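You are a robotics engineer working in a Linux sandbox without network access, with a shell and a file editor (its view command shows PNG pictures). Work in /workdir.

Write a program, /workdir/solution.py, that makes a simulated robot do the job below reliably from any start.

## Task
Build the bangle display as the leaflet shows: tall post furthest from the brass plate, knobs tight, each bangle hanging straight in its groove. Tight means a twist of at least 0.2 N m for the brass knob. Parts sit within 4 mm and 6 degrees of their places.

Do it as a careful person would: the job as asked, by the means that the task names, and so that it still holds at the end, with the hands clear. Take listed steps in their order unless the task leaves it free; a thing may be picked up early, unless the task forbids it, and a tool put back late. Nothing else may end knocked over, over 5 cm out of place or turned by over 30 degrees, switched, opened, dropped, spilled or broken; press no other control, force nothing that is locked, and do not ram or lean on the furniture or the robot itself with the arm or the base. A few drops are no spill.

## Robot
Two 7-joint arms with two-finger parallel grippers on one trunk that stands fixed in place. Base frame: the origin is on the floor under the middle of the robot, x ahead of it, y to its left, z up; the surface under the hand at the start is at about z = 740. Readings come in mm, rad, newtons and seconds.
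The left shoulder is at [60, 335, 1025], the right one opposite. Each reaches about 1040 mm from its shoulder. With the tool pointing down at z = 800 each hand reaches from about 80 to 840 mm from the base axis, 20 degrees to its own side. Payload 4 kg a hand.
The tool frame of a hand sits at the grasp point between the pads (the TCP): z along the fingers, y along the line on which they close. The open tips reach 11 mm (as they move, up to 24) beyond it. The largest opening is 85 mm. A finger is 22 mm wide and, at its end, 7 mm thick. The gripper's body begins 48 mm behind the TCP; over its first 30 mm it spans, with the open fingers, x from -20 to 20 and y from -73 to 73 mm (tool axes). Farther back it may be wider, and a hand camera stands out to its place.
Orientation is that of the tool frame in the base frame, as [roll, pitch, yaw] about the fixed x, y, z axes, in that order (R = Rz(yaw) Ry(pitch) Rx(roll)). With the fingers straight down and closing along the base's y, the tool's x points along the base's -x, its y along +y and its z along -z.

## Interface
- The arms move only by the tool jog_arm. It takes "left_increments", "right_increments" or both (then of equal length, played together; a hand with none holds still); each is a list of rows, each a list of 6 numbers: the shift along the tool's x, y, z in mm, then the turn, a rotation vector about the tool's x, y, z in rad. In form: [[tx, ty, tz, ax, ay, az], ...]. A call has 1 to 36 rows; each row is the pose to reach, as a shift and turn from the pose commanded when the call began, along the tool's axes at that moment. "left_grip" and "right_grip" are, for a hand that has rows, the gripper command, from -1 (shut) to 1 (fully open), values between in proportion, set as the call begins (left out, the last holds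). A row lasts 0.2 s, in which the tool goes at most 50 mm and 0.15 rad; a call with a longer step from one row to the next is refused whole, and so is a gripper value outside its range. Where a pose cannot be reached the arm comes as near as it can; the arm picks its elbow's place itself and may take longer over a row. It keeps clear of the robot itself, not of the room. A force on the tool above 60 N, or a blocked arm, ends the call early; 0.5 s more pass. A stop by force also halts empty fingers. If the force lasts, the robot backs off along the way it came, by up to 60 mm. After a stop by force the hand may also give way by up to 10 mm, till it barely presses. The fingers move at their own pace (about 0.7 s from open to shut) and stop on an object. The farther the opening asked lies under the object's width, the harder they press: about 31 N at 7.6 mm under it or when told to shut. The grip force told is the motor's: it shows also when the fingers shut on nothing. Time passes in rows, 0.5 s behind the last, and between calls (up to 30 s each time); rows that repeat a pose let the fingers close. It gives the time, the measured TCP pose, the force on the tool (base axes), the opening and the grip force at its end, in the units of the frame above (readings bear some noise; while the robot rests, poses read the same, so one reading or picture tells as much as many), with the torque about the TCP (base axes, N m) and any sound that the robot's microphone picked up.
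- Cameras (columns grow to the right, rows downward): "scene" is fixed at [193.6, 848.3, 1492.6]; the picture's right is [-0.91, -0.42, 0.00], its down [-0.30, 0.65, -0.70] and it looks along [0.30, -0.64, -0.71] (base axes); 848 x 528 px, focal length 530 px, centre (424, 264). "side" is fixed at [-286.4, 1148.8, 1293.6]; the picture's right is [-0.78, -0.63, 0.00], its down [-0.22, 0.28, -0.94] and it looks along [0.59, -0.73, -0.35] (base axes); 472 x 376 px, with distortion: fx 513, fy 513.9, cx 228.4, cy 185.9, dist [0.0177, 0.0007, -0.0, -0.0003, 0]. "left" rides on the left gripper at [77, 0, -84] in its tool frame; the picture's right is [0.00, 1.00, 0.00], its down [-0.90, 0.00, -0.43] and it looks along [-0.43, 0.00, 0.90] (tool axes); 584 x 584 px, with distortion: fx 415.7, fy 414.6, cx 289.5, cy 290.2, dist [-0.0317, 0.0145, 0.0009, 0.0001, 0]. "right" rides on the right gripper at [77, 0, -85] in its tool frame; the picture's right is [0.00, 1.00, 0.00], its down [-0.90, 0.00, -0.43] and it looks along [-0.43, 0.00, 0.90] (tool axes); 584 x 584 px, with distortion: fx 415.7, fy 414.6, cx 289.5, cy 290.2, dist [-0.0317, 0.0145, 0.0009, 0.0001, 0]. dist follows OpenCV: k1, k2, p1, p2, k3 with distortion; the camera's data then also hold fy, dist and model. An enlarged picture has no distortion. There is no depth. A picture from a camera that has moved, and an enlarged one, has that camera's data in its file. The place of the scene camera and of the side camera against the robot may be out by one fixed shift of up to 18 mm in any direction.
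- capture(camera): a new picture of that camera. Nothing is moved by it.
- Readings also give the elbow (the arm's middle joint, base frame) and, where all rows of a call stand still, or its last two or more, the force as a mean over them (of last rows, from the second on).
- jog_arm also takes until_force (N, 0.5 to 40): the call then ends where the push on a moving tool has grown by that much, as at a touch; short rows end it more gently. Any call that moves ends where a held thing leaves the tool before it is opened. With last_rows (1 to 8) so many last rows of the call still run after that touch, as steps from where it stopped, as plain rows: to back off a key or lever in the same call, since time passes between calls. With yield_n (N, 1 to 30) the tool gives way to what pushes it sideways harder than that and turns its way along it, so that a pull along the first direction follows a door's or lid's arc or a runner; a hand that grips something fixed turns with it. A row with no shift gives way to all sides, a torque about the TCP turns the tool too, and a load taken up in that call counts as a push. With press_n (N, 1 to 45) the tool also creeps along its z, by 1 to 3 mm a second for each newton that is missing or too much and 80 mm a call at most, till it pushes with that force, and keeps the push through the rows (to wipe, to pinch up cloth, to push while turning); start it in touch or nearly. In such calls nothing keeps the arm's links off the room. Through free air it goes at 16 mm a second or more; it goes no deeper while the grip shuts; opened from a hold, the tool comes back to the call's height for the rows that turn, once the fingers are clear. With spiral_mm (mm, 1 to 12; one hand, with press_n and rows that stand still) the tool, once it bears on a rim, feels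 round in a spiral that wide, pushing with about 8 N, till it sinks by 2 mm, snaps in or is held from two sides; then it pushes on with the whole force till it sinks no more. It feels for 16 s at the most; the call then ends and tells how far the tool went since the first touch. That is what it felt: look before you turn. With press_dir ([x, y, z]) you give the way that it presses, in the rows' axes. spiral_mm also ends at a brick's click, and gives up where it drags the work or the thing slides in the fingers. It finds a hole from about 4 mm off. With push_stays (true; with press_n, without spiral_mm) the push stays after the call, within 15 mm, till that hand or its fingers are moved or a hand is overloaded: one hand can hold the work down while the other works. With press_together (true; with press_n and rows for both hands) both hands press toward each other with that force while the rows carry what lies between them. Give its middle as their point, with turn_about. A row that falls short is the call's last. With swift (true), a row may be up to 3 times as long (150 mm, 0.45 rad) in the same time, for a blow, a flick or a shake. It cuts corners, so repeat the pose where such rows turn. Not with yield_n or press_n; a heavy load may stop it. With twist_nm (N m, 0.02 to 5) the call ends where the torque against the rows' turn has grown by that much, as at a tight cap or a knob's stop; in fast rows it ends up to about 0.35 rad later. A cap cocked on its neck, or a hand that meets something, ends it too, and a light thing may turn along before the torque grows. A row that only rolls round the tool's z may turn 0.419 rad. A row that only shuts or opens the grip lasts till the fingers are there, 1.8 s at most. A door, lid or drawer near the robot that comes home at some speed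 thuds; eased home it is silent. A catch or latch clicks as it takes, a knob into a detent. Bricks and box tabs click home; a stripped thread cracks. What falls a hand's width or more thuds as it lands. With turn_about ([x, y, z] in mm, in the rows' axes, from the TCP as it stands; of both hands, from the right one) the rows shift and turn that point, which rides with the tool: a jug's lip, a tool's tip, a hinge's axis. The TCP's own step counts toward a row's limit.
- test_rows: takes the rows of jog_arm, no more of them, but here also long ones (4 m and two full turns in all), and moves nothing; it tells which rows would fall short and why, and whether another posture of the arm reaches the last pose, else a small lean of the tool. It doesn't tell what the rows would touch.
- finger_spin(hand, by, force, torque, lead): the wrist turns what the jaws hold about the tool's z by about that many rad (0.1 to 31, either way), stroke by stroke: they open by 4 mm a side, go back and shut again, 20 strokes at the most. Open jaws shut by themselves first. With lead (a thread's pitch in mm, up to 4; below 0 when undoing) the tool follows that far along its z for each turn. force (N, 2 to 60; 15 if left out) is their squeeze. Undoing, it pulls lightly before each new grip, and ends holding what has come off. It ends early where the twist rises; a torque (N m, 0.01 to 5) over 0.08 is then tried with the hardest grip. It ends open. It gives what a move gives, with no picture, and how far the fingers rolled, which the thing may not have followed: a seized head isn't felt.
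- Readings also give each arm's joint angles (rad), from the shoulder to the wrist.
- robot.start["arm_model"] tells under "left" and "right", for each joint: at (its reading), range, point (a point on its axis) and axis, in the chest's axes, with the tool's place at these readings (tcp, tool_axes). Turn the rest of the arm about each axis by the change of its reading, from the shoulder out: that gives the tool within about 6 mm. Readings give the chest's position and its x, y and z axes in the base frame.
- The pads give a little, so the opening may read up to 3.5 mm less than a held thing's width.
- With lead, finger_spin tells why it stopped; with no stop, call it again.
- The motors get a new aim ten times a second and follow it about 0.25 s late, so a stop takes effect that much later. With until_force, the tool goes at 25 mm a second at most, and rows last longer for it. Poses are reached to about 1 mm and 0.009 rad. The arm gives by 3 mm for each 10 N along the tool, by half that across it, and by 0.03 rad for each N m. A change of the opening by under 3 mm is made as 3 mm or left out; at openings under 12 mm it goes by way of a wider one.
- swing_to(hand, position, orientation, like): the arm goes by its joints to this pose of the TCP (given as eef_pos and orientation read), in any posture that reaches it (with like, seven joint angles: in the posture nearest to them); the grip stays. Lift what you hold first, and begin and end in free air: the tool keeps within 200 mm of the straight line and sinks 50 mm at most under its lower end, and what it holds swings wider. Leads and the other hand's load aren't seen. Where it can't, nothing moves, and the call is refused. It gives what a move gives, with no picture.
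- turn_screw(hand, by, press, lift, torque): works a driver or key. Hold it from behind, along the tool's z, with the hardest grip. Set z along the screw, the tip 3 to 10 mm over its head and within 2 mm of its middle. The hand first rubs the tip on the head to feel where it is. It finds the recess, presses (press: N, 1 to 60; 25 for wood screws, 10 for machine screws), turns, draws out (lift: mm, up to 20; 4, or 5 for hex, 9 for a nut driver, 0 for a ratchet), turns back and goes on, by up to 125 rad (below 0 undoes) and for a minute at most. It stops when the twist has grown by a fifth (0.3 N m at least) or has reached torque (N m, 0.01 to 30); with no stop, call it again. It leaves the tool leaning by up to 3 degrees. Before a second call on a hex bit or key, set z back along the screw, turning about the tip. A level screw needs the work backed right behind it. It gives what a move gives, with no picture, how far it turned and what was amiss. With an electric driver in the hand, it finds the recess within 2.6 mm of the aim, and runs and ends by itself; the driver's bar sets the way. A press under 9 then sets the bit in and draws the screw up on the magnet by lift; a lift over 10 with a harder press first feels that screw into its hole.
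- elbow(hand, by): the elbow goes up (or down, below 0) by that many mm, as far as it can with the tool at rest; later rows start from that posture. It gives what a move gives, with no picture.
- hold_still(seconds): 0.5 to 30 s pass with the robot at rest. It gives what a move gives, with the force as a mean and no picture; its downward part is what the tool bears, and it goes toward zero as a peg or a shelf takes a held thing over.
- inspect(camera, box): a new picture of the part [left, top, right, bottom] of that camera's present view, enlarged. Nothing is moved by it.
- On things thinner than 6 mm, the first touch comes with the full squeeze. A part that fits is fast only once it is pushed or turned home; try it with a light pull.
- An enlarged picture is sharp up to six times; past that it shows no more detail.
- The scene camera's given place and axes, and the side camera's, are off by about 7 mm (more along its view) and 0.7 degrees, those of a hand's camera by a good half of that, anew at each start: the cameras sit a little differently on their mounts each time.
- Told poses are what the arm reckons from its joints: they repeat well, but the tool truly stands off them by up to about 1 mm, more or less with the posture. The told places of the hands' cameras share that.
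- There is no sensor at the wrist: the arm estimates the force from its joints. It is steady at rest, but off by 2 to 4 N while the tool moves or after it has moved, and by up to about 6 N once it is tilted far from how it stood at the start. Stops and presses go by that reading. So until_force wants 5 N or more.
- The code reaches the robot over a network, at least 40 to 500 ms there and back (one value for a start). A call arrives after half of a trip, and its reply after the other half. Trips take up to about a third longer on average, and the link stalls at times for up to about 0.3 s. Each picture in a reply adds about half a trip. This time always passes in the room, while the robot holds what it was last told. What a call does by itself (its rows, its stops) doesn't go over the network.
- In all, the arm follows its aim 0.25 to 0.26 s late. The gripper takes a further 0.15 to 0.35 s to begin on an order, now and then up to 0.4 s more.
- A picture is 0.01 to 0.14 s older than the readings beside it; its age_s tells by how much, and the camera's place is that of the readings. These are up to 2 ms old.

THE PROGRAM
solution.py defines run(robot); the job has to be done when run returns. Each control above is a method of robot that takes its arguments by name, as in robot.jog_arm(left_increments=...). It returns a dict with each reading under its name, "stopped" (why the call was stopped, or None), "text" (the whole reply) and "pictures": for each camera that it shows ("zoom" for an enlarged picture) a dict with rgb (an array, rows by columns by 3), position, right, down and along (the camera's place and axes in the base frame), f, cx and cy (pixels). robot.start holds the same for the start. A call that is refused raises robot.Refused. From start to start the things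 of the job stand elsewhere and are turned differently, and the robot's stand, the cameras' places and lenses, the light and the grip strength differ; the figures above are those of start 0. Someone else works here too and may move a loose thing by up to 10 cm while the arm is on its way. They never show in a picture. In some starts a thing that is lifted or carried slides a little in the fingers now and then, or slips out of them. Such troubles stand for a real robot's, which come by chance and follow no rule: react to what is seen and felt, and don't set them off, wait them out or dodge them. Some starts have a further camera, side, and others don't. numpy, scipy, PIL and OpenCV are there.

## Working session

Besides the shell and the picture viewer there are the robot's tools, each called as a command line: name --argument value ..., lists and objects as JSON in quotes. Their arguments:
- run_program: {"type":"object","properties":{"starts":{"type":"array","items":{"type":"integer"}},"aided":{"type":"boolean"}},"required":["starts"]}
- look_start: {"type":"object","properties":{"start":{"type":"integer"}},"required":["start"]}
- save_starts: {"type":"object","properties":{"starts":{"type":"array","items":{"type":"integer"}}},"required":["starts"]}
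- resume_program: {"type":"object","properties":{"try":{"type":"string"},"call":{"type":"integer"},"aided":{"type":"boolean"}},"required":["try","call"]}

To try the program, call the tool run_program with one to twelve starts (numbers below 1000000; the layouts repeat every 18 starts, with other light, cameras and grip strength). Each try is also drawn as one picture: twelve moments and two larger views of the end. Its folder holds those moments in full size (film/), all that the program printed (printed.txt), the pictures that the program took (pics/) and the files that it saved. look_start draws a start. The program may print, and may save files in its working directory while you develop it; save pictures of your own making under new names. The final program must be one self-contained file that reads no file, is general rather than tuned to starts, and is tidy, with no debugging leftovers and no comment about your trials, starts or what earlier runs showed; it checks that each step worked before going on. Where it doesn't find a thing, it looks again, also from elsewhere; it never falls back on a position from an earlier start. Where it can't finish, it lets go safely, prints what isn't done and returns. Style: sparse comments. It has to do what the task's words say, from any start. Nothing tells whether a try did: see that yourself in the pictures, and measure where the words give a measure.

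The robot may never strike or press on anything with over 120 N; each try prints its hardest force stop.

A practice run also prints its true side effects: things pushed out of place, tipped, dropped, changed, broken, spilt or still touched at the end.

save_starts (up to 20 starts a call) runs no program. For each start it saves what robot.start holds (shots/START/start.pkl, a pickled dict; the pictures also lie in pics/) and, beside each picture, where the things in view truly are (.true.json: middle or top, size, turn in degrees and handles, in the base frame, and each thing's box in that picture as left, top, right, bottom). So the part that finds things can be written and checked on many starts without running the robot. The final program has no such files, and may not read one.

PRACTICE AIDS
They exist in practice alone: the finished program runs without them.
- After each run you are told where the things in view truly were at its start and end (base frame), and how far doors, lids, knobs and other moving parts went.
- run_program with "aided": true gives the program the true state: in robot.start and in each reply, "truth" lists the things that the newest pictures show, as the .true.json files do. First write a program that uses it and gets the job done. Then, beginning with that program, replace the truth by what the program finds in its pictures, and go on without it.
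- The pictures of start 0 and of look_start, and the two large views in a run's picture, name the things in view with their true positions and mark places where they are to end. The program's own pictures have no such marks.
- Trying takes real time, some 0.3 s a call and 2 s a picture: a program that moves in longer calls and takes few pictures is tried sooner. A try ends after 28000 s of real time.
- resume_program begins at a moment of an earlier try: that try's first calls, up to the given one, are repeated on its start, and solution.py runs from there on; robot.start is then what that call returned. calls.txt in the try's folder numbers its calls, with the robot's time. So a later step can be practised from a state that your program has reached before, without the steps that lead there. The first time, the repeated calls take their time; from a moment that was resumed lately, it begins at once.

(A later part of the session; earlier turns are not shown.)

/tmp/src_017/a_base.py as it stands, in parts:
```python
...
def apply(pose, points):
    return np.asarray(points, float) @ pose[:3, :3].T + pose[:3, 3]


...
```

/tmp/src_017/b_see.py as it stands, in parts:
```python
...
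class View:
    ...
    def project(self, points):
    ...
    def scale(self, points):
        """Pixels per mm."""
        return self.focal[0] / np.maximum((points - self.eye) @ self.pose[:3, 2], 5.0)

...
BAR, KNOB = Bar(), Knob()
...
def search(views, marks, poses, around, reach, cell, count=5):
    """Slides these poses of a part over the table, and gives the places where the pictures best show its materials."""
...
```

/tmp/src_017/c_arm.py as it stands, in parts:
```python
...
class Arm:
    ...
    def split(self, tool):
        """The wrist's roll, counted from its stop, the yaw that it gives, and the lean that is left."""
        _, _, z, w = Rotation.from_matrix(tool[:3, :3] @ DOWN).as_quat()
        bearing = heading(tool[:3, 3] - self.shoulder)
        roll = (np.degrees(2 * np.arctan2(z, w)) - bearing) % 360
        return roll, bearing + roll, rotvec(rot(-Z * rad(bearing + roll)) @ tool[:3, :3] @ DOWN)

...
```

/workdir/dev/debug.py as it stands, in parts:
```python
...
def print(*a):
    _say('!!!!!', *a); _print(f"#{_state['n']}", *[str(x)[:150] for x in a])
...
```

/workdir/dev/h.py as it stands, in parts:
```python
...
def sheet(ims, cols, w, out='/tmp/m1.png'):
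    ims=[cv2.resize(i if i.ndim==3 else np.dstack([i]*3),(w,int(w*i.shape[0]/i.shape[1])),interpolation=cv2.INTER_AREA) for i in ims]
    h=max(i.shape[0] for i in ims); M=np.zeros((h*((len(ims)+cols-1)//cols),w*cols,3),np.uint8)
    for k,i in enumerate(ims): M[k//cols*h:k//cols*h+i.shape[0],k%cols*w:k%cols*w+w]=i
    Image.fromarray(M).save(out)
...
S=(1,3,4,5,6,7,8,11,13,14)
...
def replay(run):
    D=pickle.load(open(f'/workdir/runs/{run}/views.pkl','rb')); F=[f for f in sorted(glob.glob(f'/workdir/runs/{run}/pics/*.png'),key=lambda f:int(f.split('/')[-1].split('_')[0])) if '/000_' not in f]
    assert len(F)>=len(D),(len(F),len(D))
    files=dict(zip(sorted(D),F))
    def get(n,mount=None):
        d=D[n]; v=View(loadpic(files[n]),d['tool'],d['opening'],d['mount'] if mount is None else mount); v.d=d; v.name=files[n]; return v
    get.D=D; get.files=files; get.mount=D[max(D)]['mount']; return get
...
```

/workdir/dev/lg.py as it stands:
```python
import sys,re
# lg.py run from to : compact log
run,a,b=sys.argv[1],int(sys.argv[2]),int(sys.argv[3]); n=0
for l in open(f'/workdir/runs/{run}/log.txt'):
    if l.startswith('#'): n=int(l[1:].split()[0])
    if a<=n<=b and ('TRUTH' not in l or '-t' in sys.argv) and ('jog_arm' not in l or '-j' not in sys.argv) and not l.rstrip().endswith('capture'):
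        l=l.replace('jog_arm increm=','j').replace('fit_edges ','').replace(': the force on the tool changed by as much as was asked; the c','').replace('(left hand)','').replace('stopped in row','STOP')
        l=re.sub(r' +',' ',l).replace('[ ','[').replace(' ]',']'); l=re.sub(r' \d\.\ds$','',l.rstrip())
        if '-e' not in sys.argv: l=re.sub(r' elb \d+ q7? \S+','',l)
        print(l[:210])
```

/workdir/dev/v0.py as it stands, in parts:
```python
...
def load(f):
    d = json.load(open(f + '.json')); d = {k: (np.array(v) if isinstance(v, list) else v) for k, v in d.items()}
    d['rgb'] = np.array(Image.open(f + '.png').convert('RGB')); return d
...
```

View /tmp/m1.png

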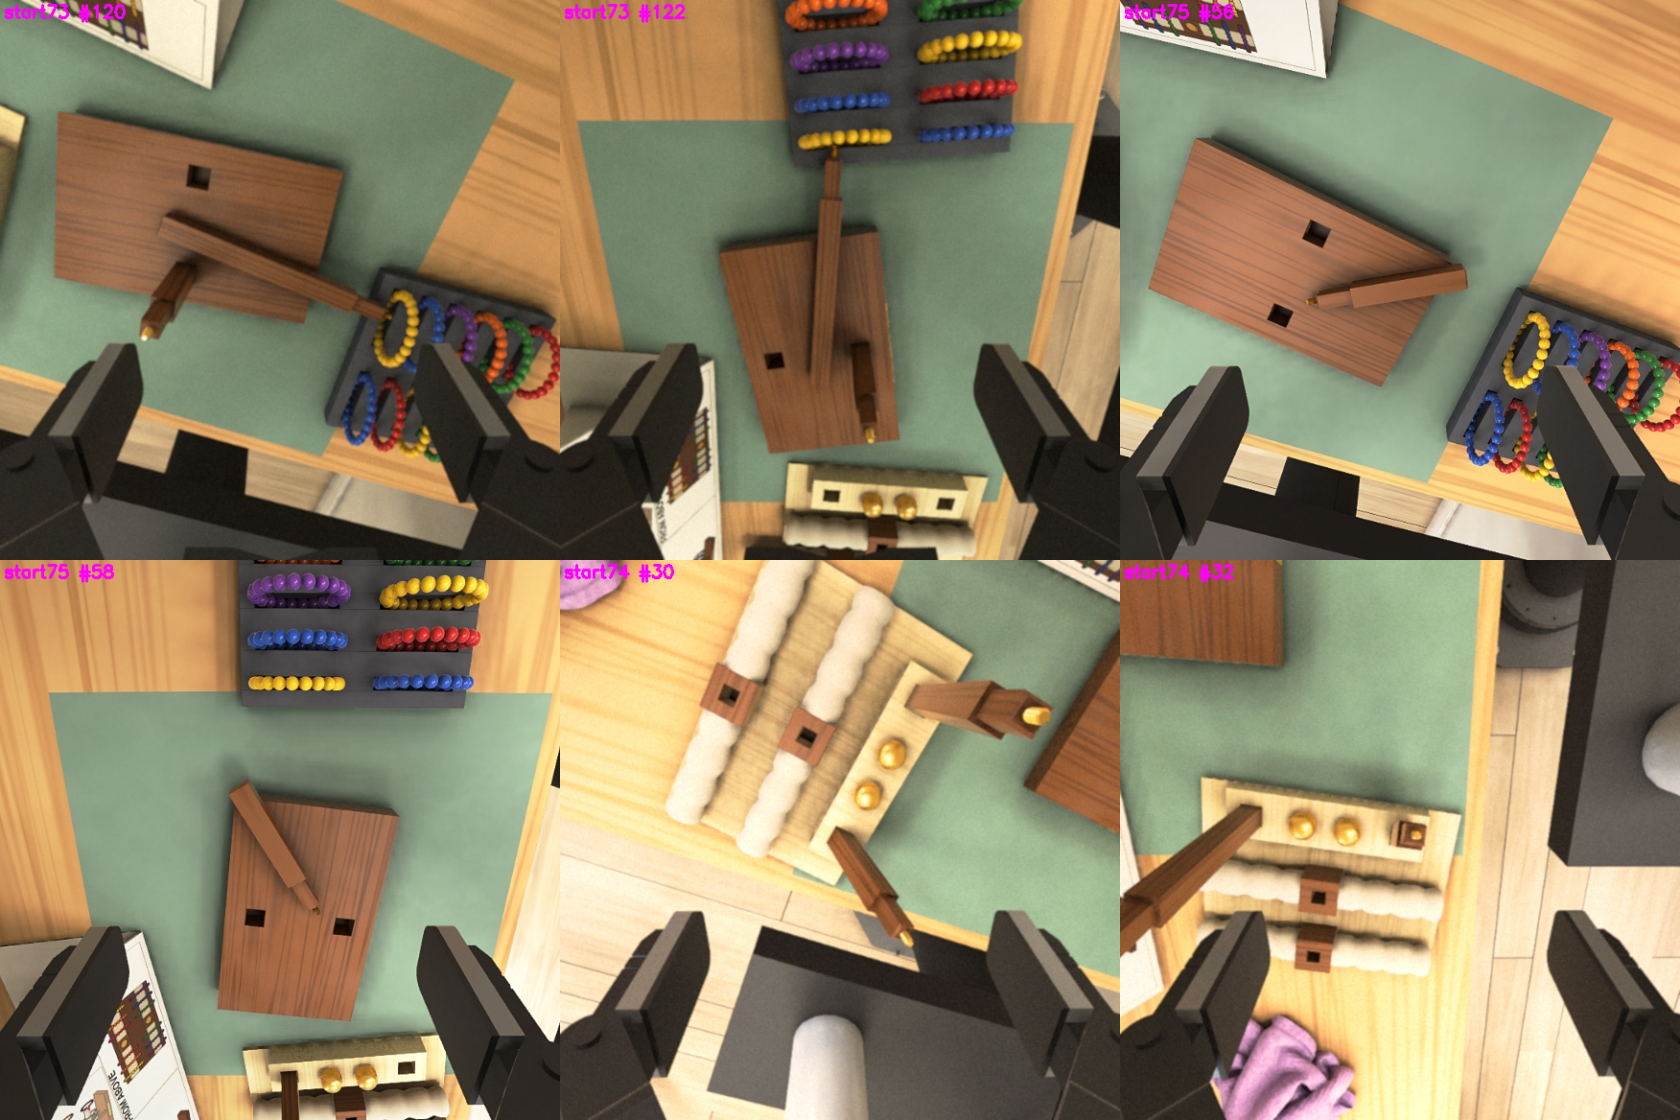

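```bash
cd /workdir/dev; for r in 72 76 77 79 81; do echo "#### $r"; grep -E "DROPPED|!!!!!|STUDY knob|AIM knob|HELD" ../runs/017_start$r/log.txt | awk '/DROPPED knob/{f=1} /green/{f=0} f' | sed -E 's/ +/ /g; s/\[ /[/g; s/ x \[[^]]*\]//' | cut -c1-130 | head -44; done
```

```text
#### 72
DROPPED knob [403.8 405.4 855.1]
!!!!! the short knob: induced drop
 STUDY knob q 0.56 [352. 403.4 774. ] z [0.7 0. -10. ] 0.56 0.53 0.52 0.47 0.46
 AIM knob [352. 403.4 774. ] z [0.7 0. -10. ] grip 5 tool [366.1 410.9 782. ] [-6.9 -3.6 -6.2]
!!!!! the short knob: the fingers met something at the knob
 STUDY knob q 0.53 [351.7 403.4 778.1] z [-0.2 0.2 10. ] 0.53 0.52 0.51 0.48 0.45
 AIM knob [351.7 403.4 778.3] z [0. 0. 10.] grip 0 tool [351.7 403.4 795.3] [-0. 0. -10.]
DROPPED knob [351.7 403.4 858.7]
!!!!! the short knob: induced drop
 STUDY knob q 0.66 [350.2 403.8 776.8] z [-5.8 -8.1 0.7] 0.66 0.65 0.59 0.49 0.47
 AIM knob [350.2 403.8 776.8] z [-5.8 -8.1 0.7] grip 3 tool [351.8 406.3 791.2] [-0.4 -0.5 -10. ]
 STUDY knob q 0.68 [416.3 485.9 750.9] z [-0.5 0.5 -10. ] 0.68 0.66 0.50 0.49 0.48
 AIM knob [416.3 485.9 750.9] z [-0.5 0.5 -10. ] grip 5 tool [415.5 501.8 758.7] [0.5 -7.9 -6.2]
!!!!! the short knob: the fingers met something at the knob
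 STUDY knob q 0.81 [416.4 485.5 751.2] z [0.1 -0.5 -10. ] 0.81 0.79 0.54 0.54 0.53
 AIM knob [416.4 485.5 751.2] z [0.1 -0.5 -10. ] grip 6 tool [414.2 477.2 768.8] [1.6 6.5 -7.4]
 STUDY knob q 0.74 [411.2 462.3 757.3] z [-7.9 6.1 0.6] 0.74 0.70 0.69 0.51 0.51
 AIM knob [411.2 462.3 757.3] z [-7.9 6.1 0.6] grip 1 tool [409.7 463.1 773.9] [4.5 -2.3 -8.6]
 STUDY knob q 0.74 [420.7 466.8 754.2] z [-0.6 0.5 10. ] 0.74 0.69 0.50 0.49 0.48
 AIM knob [420.8 466.7 754.3] z [0. 0. 10.] grip 0 tool [420.8 466.7 771.3] [-0. -0. -10.]
 HELD [1.1 -0.8 -0.7] [-0. -0. 0.]
 HELD [0.7 -0.7 -0.7] [-0. 0. 0.]
#### 76
DROPPED knob [427.2 306.2 966.6]
!!!!! the short knob: induced drop
DROPPED knob [411.7 229.2 966.6]
!!!!! the short knob: induced drop
 STUDY knob q 0.32 [369.6 -143.8 800.8] z [-0.9 10. 0.2] 0.32 0.30 0.30 0.29 0.29
 STUDY knob q 0.37 [417.8 -155.7 781.2] z [-4.9 -8.7 1. ] 0.37 0.32 0.30 0.29 0.29
 STUDY knob q 0.37 [533.3 -108.3 789. ] z [9.1 -3.8 1.6] 0.37 0.35 0.34 0.31 0.30
 STUDY knob q 0.52 [429.8 313.1 751.3] z [-4.7 8.4 2.8] 0.52 0.49 0.49 0.47 0.46
!!!!! the short knob: the hand has no room at the knob
 STUDY knob q 0.48 [430.3 312.2 755.5] z [4.7 -8.8 0.5] 0.48 0.46 0.44 0.44 0.44
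 AIM knob [430.3 312.2 755.5] z [4.7 -8.8 0.5] grip 5 tool [426.3 318.5 771.6] [3.7 -4.7 -8. ]
!!!!! the short knob: the fingers met something at the knob
 STUDY knob q 0.48 [430.8 311.7 749.9] z [0.5 0.6 10. ] 0.48 0.46 0.45 0.45 0.44
!!!!! the short knob: the hand has no room at the knob
 STUDY knob q 0.49 [430.8 312. 749.7] z [4. 9. 1.6] 0.49 0.46 0.46 0.45 0.45
!!!!! the short knob: the hand has no room at the knob
 STUDY knob q 0.47 [429. 312.3 751.5] z [-10. 0.5 0.5] 0.47 0.46 0.45 0.44 0.44
 AIM knob [429. 312.3 751.5] z [-10. 0.5 0.5] grip 18 tool [428.4 324. 764.1] [-0.1 -4.2 -9.1]
!!!!! the short knob: the fingers met something at the knob
 STUDY knob q 0.45 [430.8 312. 749.9] z [4. 9. 1.4] 0.45 0.44 0.44 0.44 0.43
!!!!! the short knob: the hand has no room at the knob
#### 77
DROPPED knob [410.2 370.7 884.3]
!!!!! the short knob: induced drop
 STUDY knob q 0.87 [410.8 372.4 775.3] z [0.1 -0. -10. ] 0.87 0.87 0.53 0.52 0.48
 AIM knob [410.8 372.4 775.3] z [0.1 -0. -10. ] grip 6 tool [403.9 379.3 792.3] [5. -5.1 -7. ]
 STUDY knob q 0.80 [379.9 573.3 751. ] z [9.5 -3.2 -0.1] 0.80 0.79 0.79 0.60 0.59
 AIM knob [379.9 573.3 751. ] z [9.5 -3.2 -0.1] grip 3 tool [378. 573.8 765.6] [-0.1 0. -10. ]
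 STUDY knob q 0.91 [371.5 572.2 744.9] z [0.1 0. -10. ] 0.91 0.86 0.57 0.51 0.51
DROPPED knob [403.2 249.6 967. ]
!!!!! the short knob: induced drop
 STUDY knob q 0.65 [403.4 269.7 754.4] z [-0.4 0.2 10. ] 0.65 0.64 0.52 0.51 0.49
 AIM knob [371.5 572.2 744.9] z [0.1 0. -10. ] grip 6 tool [371.5 562.6 762. ] [-0. 7.1 -7.1]
 STUDY knob q 0.75 [394.9 431.4 757.3] z [5.5 8.3 -0.6] 0.75 0.70 0.68 0.56 0.50
 AIM knob [394.9 431.4 757.3] z [5.5 8.3 -0.6] grip 1 tool [396.3 434.7 773.6] [-2.3 -5.6 -8. ]
 STUDY knob q 0.85 [397.5 426.5 751.1] z [0. -0. -10.] 0.85 0.85 0.57 0.55 0.53
 AIM knob [397.5 426.5 751.1] z [0. -0. -10.] grip 6 tool [390.7 433.3 768.2] [5. -5. -7.]
 STUDY knob q 0.94 [376.4 574.6 751.3] z [5.3 8.4 -0.4] 0.94 0.90 0.87 0.59 0.58
 AIM knob [376.4 574.6 751.3] z [5.3 8.4 -0.4] grip 1 tool [377.6 577.6 767.6] [-2.2 -5.5 -8.1]
 STUDY knob q 0.87 [379.3 566.8 748.5] z [0.2 0.1 10. ] 0.87 0.86 0.57 0.51 0.50
 AIM knob [379.3 566.8 748.5] z [0. 0. 10.] grip 0 tool [379.3 566.8 765.5] [-0. 0. -10.]
!!!!! the short knob: it slipped out of the fingers
 STUDY knob q 0.87 [387.3 570.4 745. ] z [0.2 0.2 -10. ] 0.87 0.87 0.58 0.51 0.50
 AIM knob [387.3 570.4 745. ] z [0.2 0.2 -10. ] grip 6 tool [387.4 560.5 761.9] [-0.1 7.2 -7. ]
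!!!!! the short knob: it slipped out of the fingers
 STUDY knob q 0.82 [477.2 569. 751.5] z [-8.2 5.7 0.1] 0.82 0.82 0.78 0.55 0.53
 AIM knob [477.2 569. 751.5] z [-8.2 5.7 0.1] grip 1 tool [475. 570.1 768. ] [4.9 -2.2 -8.4]
 STUDY knob q 0.83 [374.6 574.8 745.1] z [0.1 -0.1 -10. ] 0.83 0.82 0.51 0.51 0.50
 AIM knob [374.6 574.8 745.1] z [0.1 -0.1 -10. ] grip 6 tool [374.6 565.3 762.2] [-0.1 7. -7.1]
 STUDY knob q 0.85 [390.3 430.9 757.2] z [-7.7 6.4 -0.1] 0.85 0.83 0.82 0.60 0.54
 AIM knob [390.3 430.9 757.2] z [-7.7 6.4 -0.1] grip 1 tool [387.9 432.9 773.5] [4.5 -3.7 -8.1]
 STUDY knob q 0.85 [384.6 568.4 748.5] z [-0.1 0.1 10. ] 0.85 0.59 0.53 0.52 0.51
 AIM knob [384.6 568.3 748.5] z [-0. 0. 10.] grip 0 tool [384.6 568.3 765.5] [-0. -0. -10.]
!!!!! the short knob: it slipped out of the fingers
 STUDY knob q 0.87 [410.3 365. 775.3] z [0. 0.1 -10. ] 0.87 0.86 0.55 0.50 0.50
 AIM knob [410.3 365. 775.3] z [0. 0.1 -10. ] grip 6 tool [405.7 373.2 792.5] [3.4 -6.1 -7.1]
 STUDY knob q 0.77 [397.2 430.4 757.2] z [5.5 8.4 -0.4] 0.77 0.72 0.67 0.56 0.49
 AIM knob [397.2 430.4 757.2] z [5.5 8.4 -0.4] grip 1 tool [398.5 433.4 773.5] [-2.2 -5.4 -8.1]
 STUDY knob q 0.81 [397.9 424.7 754.4] z [0.2 0.1 10. ] 0.81 0.81 0.51 0.51 0.50
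 AIM knob [397.8 424.7 754.4] z [0. 0. 10.] grip 0 tool [397.8 424.7 771.4] [-0. -0. -10.]
 HELD [0.9 0.1 -1.2] [0. -0.1 -0. ]
!!!!! the tall knob: the hand has no room at the knob
 STUDY knob q 0.58 [401.7 268.3 754.6] z [-7.5 -6.6 -0.3] 0.58 0.56 0.55 0.54 0.53
 AIM knob [401.7 268.3 754.6] z [-7.5 -6.6 -0.3] grip 12 tool [398.5 270.5 768.5] [1.7 -2. -9.7]
!!!!! the tall knob: the fingers met something at the knob
 STUDY knob q 0.60 [402.3 271. 755.5] z [-4.2 8.9 1.7] 0.60 0.56 0.54 0.54 0.51
#### 79
DROPPED knob [437. 233.4 966.3]
!!!!! the short knob: induced drop
 STUDY knob q 0.90 [452.6 396.3 778.7] z [0.1 0.2 10. ] 0.90 0.89 0.54 0.51 0.50
 AIM knob [452.6 396.2 778.7] z [0. 0. 10.] grip 0 tool [452.6 396.2 795.7] [-0. -0. -10.]
DROPPED knob [453.6 282.8 966.3]
!!!!! the short knob: induced drop
 STUDY knob q 0.78 [454.6 267.7 775.7] z [0.2 -0.3 -10. ] 0.78 0.75 0.57 0.56 0.54
 AIM knob [454.6 267.7 775.7] z [0.2 -0.3 -10. ] grip 6 tool [449.6 276.4 792.5] [3.7 -6.3 -6.8]
!!!!! the short knob: there is no clear way for the hand
!!!!! the short knob: there is no clear way for the hand
!!!!! the short knob: there is no clear way for the hand
!!!!! the short knob: there is no clear way for the hand
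!!!!! the short knob: there is no clear way for the hand
!!!!! the short knob: there is no clear way for the hand
!!!!! there is no clear way for the hand
#### 81
DROPPED knob [510.9 403.7 845.8]
!!!!! the short knob: induced drop
 STUDY knob q 0.87 [512.2 402.8 776. ] z [0.1 0.3 -10. ] 0.87 0.86 0.53 0.52 0.52
 AIM knob [512.2 402.8 776. ] z [0.1 0.3 -10. ] grip 6 tool [504. 407.6 793.1] [6. -3.7 -7.1]
 STUDY knob q 0.89 [490.9 476.1 757.9] z [7.4 6.7 0.5] 0.89 0.84 0.60 0.50 0.49
 AIM knob [490.9 476.1 757.9] z [7.4 6.7 0.5] grip 3 tool [488.9 474.4 772.3] [0.3 0.3 -10. ]
 STUDY knob q 0.91 [470.5 554.5 752.1] z [0.2 0. -10. ] 0.91 0.91 0.60 0.57 0.53
 AIM knob [470.5 554.5 752.1] z [0.2 0. -10. ] grip 6 tool [465.7 546. 769. ] [3.5 6.3 -7. ]
 STUDY knob q 0.78 [483.6 552.5 758.4] z [5.1 8.6 0.3] 0.78 0.75 0.74 0.56 0.52
 AIM knob [483.6 552.5 758.4] z [5.1 8.6 0.3] grip 3 tool [482.2 550.4 772.8] [0.2 0.3 -10. ]
 STUDY knob q 0.91 [478.6 477.9 751.6] z [0.2 0.1 -10. ] 0.91 0.91 0.56 0.54 0.53
 AIM knob [478.6 477.9 751.6] z [0.2 0.1 -10. ] grip 6 tool [481.1 486.8 768.8] [-1.9 -6.7 -7.2]
!!!!! the short knob: the knob cannot be brought into a good grip
 STUDY knob q 0.92 [478.9 557.2 758.6] z [-7.6 6.4 0.1] 0.92 0.89 0.62 0.53 0.50
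 AIM knob [478.9 557.2 758.6] z [-7.6 6.4 0.1] grip 1 tool [476.8 558.5 775.1] [4.7 -2.7 -8.4]
 STUDY knob q 0.96 [480.4 546.9 752.1] z [0.3 0.2 -10. ] 0.96 0.96 0.56 0.55 0.54
 AIM knob [480.4 546.9 752.1] z [0.3 0.2 -10. ] grip 6 tool [475.4 538.1 768.9] [3.6 6.4 -6.8]
 STUDY knob q 0.91 [483.2 482.7 758.8] z [-7.8 6.3 -0.3] 0.91 0.90 0.51 0.51 0.50
 AIM knob [483.2 482.7 758.8] z [-7.8 6.3 -0.3] grip 1 tool [480.5 484.2 775.2] [5.1 -2.7 -8.2]
 STUDY knob q 0.86 [486.8 480. 752.1] z [0.3 -0.1 -10. ] 0.86 0.86 0.58 0.52 0.49
 AIM knob [486.8 480. 752.1] z [0.3 -0.1 -10. ] grip 6 tool [489.4 489.2 769.2] [-2. -6.7 -7.1]
 STUDY knob q 0.79 [477.5 555.2 759.3] z [1.9 9.8 -0. ] 0.79 0.66 0.64 0.61 0.52
 AIM knob [477.5 555.2 759.3] z [1.9 9.8 -0. ] grip 1 tool [478.1 558.2 775.7] [-1.1 -5.7 -8.2]
!!!!! the short knob: the knob cannot be brought into a good grip
 STUDY knob q 0.93 [477. 549.3 752.3] z [0.3 0.2 -10. ] 0.93 0.93 0.57 0.56 0.49
 AIM knob [477. 549.3 752.3] z [0.3 0.2 -10. ] grip 6 tool [472. 540.6 769.1] [3.5 6.4 -6.9]
 STUDY knob q 0.95 [482.5 478.9 758.6] z [-7.6 6.5 -0.3] 0.95 0.93 0.91 0.58 0.55
 AIM knob [482.5 478.9 758.6] z [-7.6 6.5 -0.3] grip 1 tool [479.8 480.5 775. ] [5.1 -2.9 -8.1]
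 STUDY knob q 0.87 [490.4 467.4 752.2] z [0.2 -0.1 -10. ] 0.87 0.57 0.54 0.53 0.50
 AIM knob [490.4 467.4 752.2] z [0.2 -0.1 -10. ] grip 6 tool [493. 476.8 769.3] [-2. -6.8 -7. ]
!!!!! the short knob: the fingers missed the knob
 STUDY knob q 0.91 [568.1 507.1 752.3] z [0.2 0.2 -10. ] 0.91 0.91 0.56 0.54 0.51
 AIM knob [568.1 507.1 752.3] z [0.2 0.2 -10. ] grip 6 tool [558.3 507.2 769.3] [7.2 -0.2 -7. ]
 STUDY knob q 0.79 [487.9 554.8 758.1] z [7.6 -6.5 -0.2] 0.79 0.78 0.78 0.57 0.56
 AIM knob [487.9 554.8 758.1] z [7.6 -6.5 -0.2] grip 1 tool [490.4 553.3 774.5] [-4.9 2.8 -8.2]
 STUDY knob q 0.87 [471.2 554.9 751.6] z [-0. 0.2 -10. ] 0.87 0.86 0.56 0.54 0.52
 AIM knob [471.2 554.9 751.6] z [-0. 0.2 -10. ] grip 6 tool [466.3 546.5 768.6] [3.6 6.1 -7. ]
 STUDY knob q 0.90 [472.6 543.2 752.2] z [0. 0.4 -10. ] 0.90 0.90 0.56 0.55 0.51
 AIM knob [472.6 543.2 752.2] z [0. 0.4 -10. ] grip 6 tool [467.5 534.5 769. ] [3.8 6.3 -6.8]
 STUDY knob q 0.81 [484.4 550.6 758.7] z [5. 8.7 0.2] 0.81 0.78 0.68 0.59 0.51
 AIM knob [484.4 550.6 758.7] z [5. 8.7 0.2] grip 1 tool [485.7 552.9 775.1] [-2.8 -4.8 -8.3]
!!!!! the short knob: the knob cannot be brought into a good grip
 STUDY knob q 0.87 [486.2 479.6 752.1] z [0.1 0.1 -10. ] 0.87 0.87 0.51 0.51 0.50
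 AIM knob [486.2 479.6 752.1] z [0.1 0.1 -10. ] grip 6 tool [488.6 488.6 769.4] [-1.9 -6.7 -7.2]
```

```bash
cd /workdir/dev; cat > /tmp/a.py <<'E'
from h import *
import sys
ims=[]
for run,sel in (('017_start76',(3,5)),('017_start77',(0,2,9,10,-1)),('017_start72',(0,2,3)),('017_start79',(1,)),('017_start81',(2,))):
    g=replay(run); S=[n for n in sorted(g.D) if 'study' in g.D[n] and g.D[n]['study'][0]=='knob']
    for k in sel:
        n=S[k]; z=[m for m in sorted(g.D) if m<=n and 'zoom' in g.files[m]][-3:]
        for m in z[::2]:
            v=g(m); P=g.D[n]['study'][2]; c=apply(P,KNOB.centre); u=v.project(c[None])[0]; r=int(45*v.scale(c))
            im=cv2.resize(cv2.getRectSubPix(v.rgb,(2*r,2*r),tuple(map(float,u))).clip(0,255).astype(np.uint8),(270,270)); cv2.putText(im,f'{run[-2:]} #{m} z{P[2,2]:.1f}',(4,18),0,.6,(255,0,255),2); ims.append(im)
sheet(ims,6,270)
E
PYTHONPATH=$PYTHONPATH:. python3 /tmp/a.py
```

```text
(no output)
```

View /tmp/m1.png

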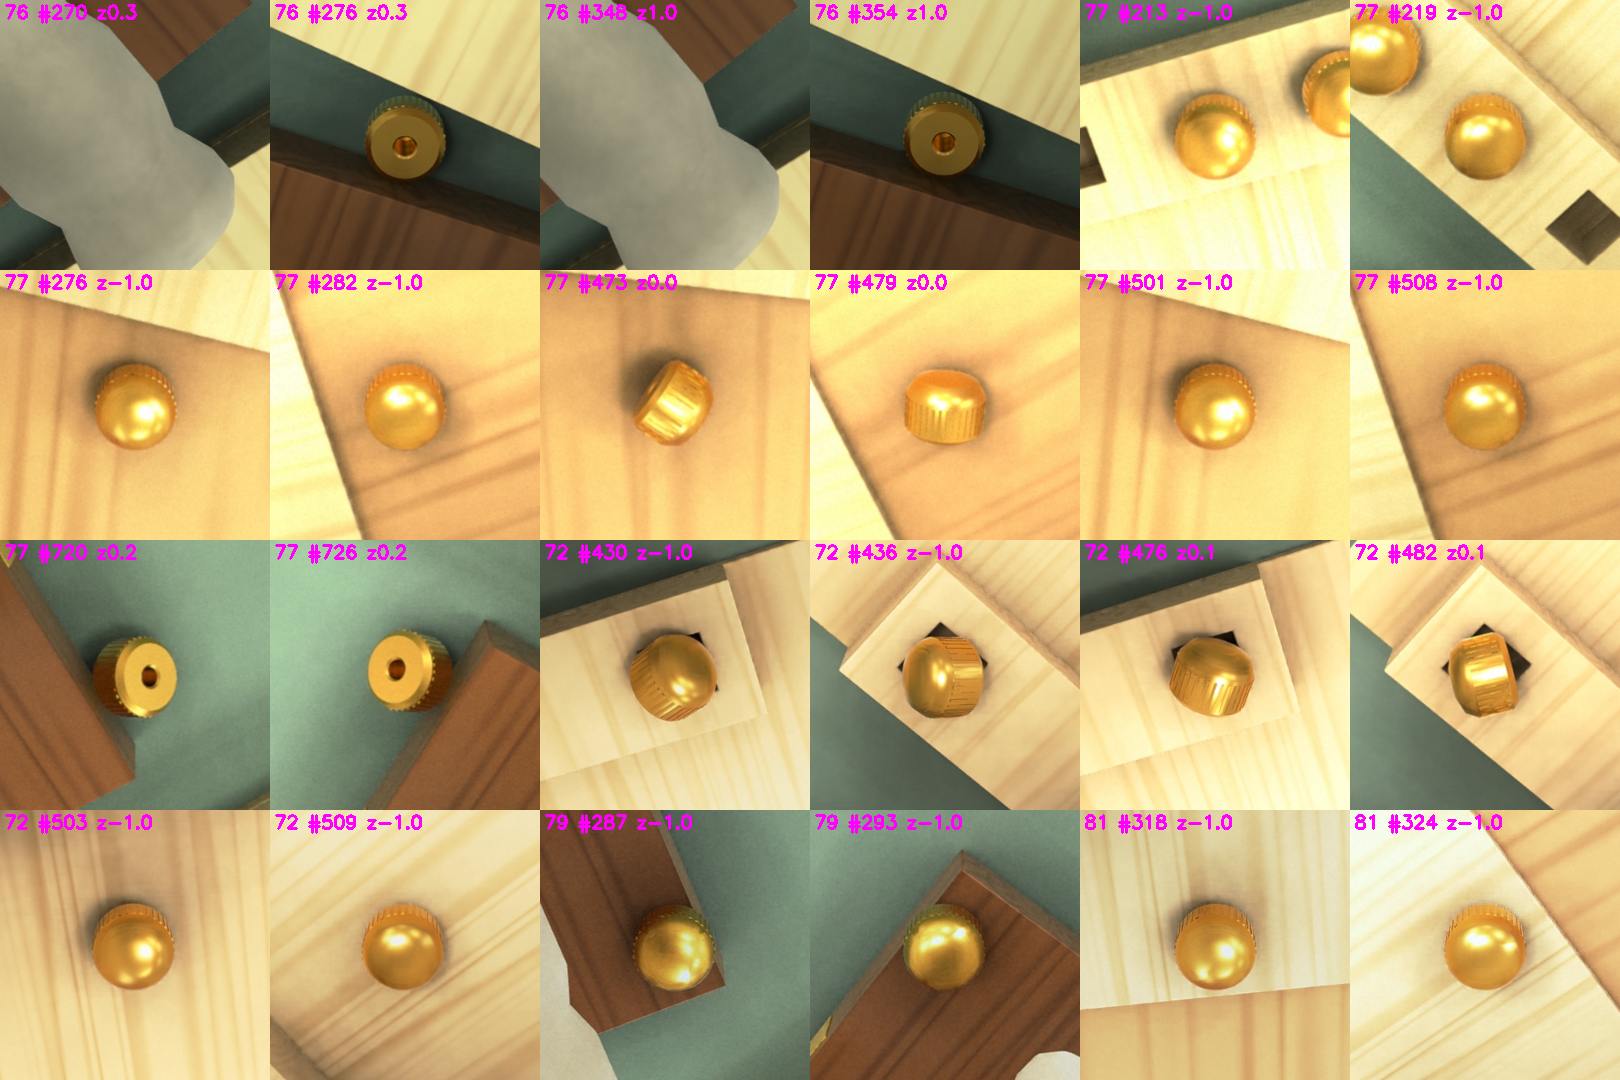

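```bash
cd /workdir/runs; python3 - <<'E'
import glob,re
for f in sorted(glob.glob('01[0-7]_*/log.txt')):
    L=[l for l in open(f) if l.startswith(('#','!!!','===','DROP'))]
    for i,l in enumerate(L):
        if 'slipped' in l:
            j=max(k for k in range(i) if 'grip=-1.0' in L[k])
            t=lambda s: float(s.split()[1]); p=lambda s: re.sub(' +',' ',re.search(r'-> (\[.*?\])',s).group(1))
            last=max(k for k in range(i) if L[k].startswith('#') and '->' in L[k])
            print(f[:11],l[6:30].strip(),L[j].split()[0],f'dt {t(L[last])-t(L[j]):.1f} calls {last-j}',p(L[j]),p(L[last]),re.search(r' o (\S+)',L[j]).group(1))
E
cd ../dev; python3 lg.py 017_start77 431 439 | cut -c1-170;  python3 lg.py 017_start79 298 306 | cut -c1-170
```

```text
010_start6/ the short knob: it slipp #100 dt 1.8 calls 1 [569.9 385.8 796.9] [570.1 386.3 832.5] 25.3
012_start22 the short bar: it slippe #57 dt 3.0 calls 2 [379.9 444.1 775.8] [377.4 361. 889.8] 40.0
012_start25 the tall bar: it slipped #87 dt 1.7 calls 1 [484.2 591.1 775.2] [484.1 590.8 835. ] 40.0
012_start31 the tall knob: it slippe #159 dt 1.5 calls 1 [433.3 395.3 796.3] [432.5 395.2 831.2] 25.9
015_start57 the tall post: it slippe #41 dt 1.6 calls 1 [576.6 366.7 976.2] [ 576.5 366. 1036.6] 14.1
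017_start72 the red bangle at the ri #743 dt 4.9 calls 2 [415.5 461. 777.3] [ 456.1 341.1 1089.1] 80.6
017_start73 the tall post: it slippe #39 dt 1.5 calls 1 [564.8 351.4 974.4] [ 564.5 350.7 1030.9] 14.0
017_start77 the short knob: it slipp #437 dt 1.1 calls 1 [379.5 567.2 769.7] [379. 567. 809.7] 24.3
017_start77 the short knob: it slipp #461 dt 13.1 calls 2 [387.2 558. 764.8] [387.3 457.5 890.4] 24.8
017_start77 the short knob: it slipp #572 dt 4.6 calls 2 [385. 568.2 765.5] [420. 304.5 965.7] 25.9
017_start80 the short post: it slipp #45 dt 1.4 calls 1 [426. 191.3 765.1] [425.9 191.6 805.4] 20.1
#431 851.1 inspect box=[155, 141, 430, 416]
 STUDY knob q 0.87 [379.3 566.8 748.5] z [0.2 0.1 10.] x [10. -0. -0.2] 0.87 0.86 0.57 0.51 0.50
 Knob q 0.92 (379.3 566.8 739.5) yaw -0.0 tilt 0.0 d [-0. -0. 0.] [-0. 0. -0.]
 AIM knob [379.3 566.8 748.5] z [0. 0. 10.] x [10. -0. -0.] grip 0 tool [379.3 566.8 765.5] [-0. 0. -10.]
#432 854.2 j1 grip=-0.11 -> [369. 573.7 881.8] yaw 336 lean 5 off [0.2 0.6 -0.4] F [-1.3 1.4 1.5] o 37.5
#433 856.0 j6 -> [379.5 567.5 825.4] yaw 315 lean 0 off [0.2 0.7 -0.1] F [-1.1 0.4 0.5] o 37.5
#434 857.0 j2 -> [379.4 566.9 805.2] yaw 315 lean 0 off [0.1 0.1 -0.3] F [-0.5 0.3 -0.2] o 37.5
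#435 859.6 j9 until_=7 -> [379.5 567.3 768.4] yaw 315 lean 0 off [0. 0. 0.] F [-1.4 1.8 0.3] o 38.1 STOP 9
#436 860.6 j2 -> [379.4 567.1 769.5] yaw 315 lean 0 off [-0.1 -0.2 -0.4] F [-0.8 2. -0.3] o 37.5
#437 861.8 j1 grip=-1.0 -> [379.5 567.2 769.7] yaw 315 lean 0 off [0. -0.1 -0.2] F [-0.5 1.7 -0.1] o 24.3
#438 862.9 j3 -> [379. 567. 809.7] yaw 315 lean 0 off [0. 0. 0.] F [0.2 0.6 0.7] o 0.0 STOP 3 : the held thing left the tool; the commanded pose is now the
!!!!! the short knob: it slipped out of the fingers
===== the short knob
#439 864.5 j1 grip=-0.11 -> [378.8 566.8 809.8] yaw 315 lean 0 off [-0.2 -0.2 0.1] F [0.4 0.9 0.7] o 38.1
#298 667.2 j2 -> [431.4 307.4 825.3] yaw 120 lean 47 off [-0.6 0.6 0.] F [-2.3 3.4 0.] o 35.7
#299 668.5 j2 -> [432. 306.4 825.2] yaw 120 lean 47 off [-0.7 0.3 -0.1] F [-1.4 2.4 -0.3] o 35.7
#300 671.7 j10 until_=7 -> [447.3 279. 794.6] yaw 120 lean 47 off [0. 0. 0.] F [-1.6 -0.2 -0.8] o 35.7 STOP 10 : the force on the tool changed by as much as was asked; th
#301 673.0 j2 -> [446.3 279.2 795.8] yaw 120 lean 47 off [-0.5 -0.7 0.2] F [-0.1 -0.3 -0.2] o 35.7
#302 674.5 j1 grip=-1.0 -> [447.2 280. 795.7] yaw 120 lean 47 off [0.4 0.1 0.1] F [-0.7 -0.9 0.9] o 24.8
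#303 676.0 j3 -> [446.9 279.4 836.] yaw 120 lean 47 off [0.1 -0.5 0.4] F [0.9 1.1 -1.8] o 24.8
!!!!! the short knob: there is no clear way for the hand
===== the short knob
!!!!! the short knob: there is no clear way for the hand
===== the short knob
!!!!! the short knob: there is no clear way for the hand
===== the short knob
!!!!! the short knob: there is no clear way for the hand
===== the short knob
!!!!! the short knob: there is no clear way for the hand
===== the short knob
!!!!! the short knob: there is no clear way for the hand
!!!!! there is no clear way for the hand
#304 707.5 j1 grip=-0.15 -> [446.8 279.3 835.9] yaw 120 lean 47 off [0. -0.6 0.3] F [0.8 1. -1.2] o 36.0
#305 709.4 j5 -> [424.1 317.4 876.4] yaw 120 lean 47 off [-0.8 -0.4 -0.3] F [-1.2 1.6 -2.6] o 36.0
#306 711.9 j8 -> [423.8 317.2 1140.] yaw 120 lean 47 off [-0.3 -0.2 0.] F [0.5 2.4 -1.9] o 36.0
!!!!! Not done: the short knob, the tall knob, the green bangle at the right, the green bangle at the left, the red bangle at the right, the red bangle at the left
```

```bash
cd /workdir/dev
python3 -c "
import cv2; print(cv2.__version__, hasattr(cv2,'createLineSegmentDetector'))"
cat > pcases.py <<'E'
from h import *
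import re
def post_cases():
    out=[]
    for f in sorted(glob.glob('/workdir/runs/01[5-9]_*/log.txt')+glob.glob('/workdir/runs/02*/log.txt')):
        run=f.split('/')[-2]; T={}; caps=[]; n=0; seen=set(); L=open(f).read().split('\n')
        for i,l in enumerate(L):
            if l.startswith('#'):
                n=int(l[1:].split()[0])
                if 'capture' in l: caps.append(n)
                if 'inspect' in l or 'grip=-1' in l: caps=[]
            m=re.match(r' +TRUTH (short|tall) post \((.*?)\) (\S+) (\S+)',l)
            if m: T[m[1]]=(np.array(eval(m[2]),float),m[3],m[4])
            if (l.startswith('    search wood') and l.count('@')==5 or l.startswith('    sticks')) and n>20 and len(caps)>1 and n not in seen:
                seen.add(n); D=pickle.load(open(f[:-7]+'views.pkl','rb'))[caps[-1]]
                for k in ('short','tall'):
                    if not any(t[0]==k+' post' for t in D['things']) and k in T: out.append((run,caps[-3 if int(run[:3])>17 else -2:],k,T[k]))
    return out
if __name__=='__main__':
    last=None
    for c in post_cases():
        key=(c[0],c[2],tuple(c[3][0]))
        if key!=last: print(c[0],c[1],c[2],*c[3])
        last=key
E
python3 pcases.py
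```

```text
4.12.0 True
015_start50 [43, 45] tall [450. 426. 787.] -89.0 85
015_start51 [27, 29] short [383. 361. 775.] -171.0 71
015_start52 [27, 29] short [305. 311. 750.] -22.0 90
015_start53 [27, 29] short [394. 393. 791.] -160.0 82
015_start55 [27, 29] short [355. 530.  10.] 68.0 90
015_start57 [46, 48] tall [576. 366. 873.] -85.0 0
017_start72 [50, 52] tall [329. 401. 780.] -69.0 90
017_start72 [77, 79] tall [506. 105. 781.] -50.0 90
017_start72 [102, 104] tall [501. 118. 781.] -159.0 90
017_start72 [277, 279] tall [437. 271. 781.] -148.0 90
017_start73 [45, 47] tall [564. 352. 873.] -96.0 0
017_start73 [69, 71] tall [638.  75. 781.] 166.0 90
017_start73 [96, 98] tall [550.  34. 781.] 113.0 90
017_start73 [120, 122] tall [569.  45. 781.] -4.0 90
017_start74 [30, 32] short [344. 391. 837.] -98.0 21
017_start75 [29, 31] short [346. 182. 750.] 101.0 90
017_start75 [56, 58] short [589.  49. 781.] 30.0 90
017_start76 [29, 31] short [418. 188. 849.] -76.0 0
017_start76 [64, 66] short [419. 188. 849.] -79.0 0
017_start77 [46, 48] tall [492. 261. 894.] -93.0 0
017_start77 [70, 72] tall [594. -19. 750.] -99.0 90
017_start77 [97, 99] tall [500.  42. 811.] -79.0 75
017_start78 [29, 31] short [549. 289. 818.] -84.0 0
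017_start78 [54, 56] short [583. 253. 781.] -125.0 90
017_start79 [49, 51] tall [644. 219. 750.] 61.0 90
017_start79 [76, 78] tall [481. 256. 781.] 81.0 90
017_start79 [126, 128] tall [448. 241. 781.] -161.0 90
017_start80 [29, 31] short [418. 192. 750.] -100.0 90
017_start80 [51, 53] short [410. 174. 750.] -84.0 90
017_start80 [240, 242] short [566. 204. 781.] 170.0 90
017_start80 [372, 374] short [597.  39. 781.] -67.0 90
017_start81 [49, 51] tall [545. 253. 894.] -91.0 0
017_start81 [74, 76] tall [541. 226. 894.] -104.0 0
```

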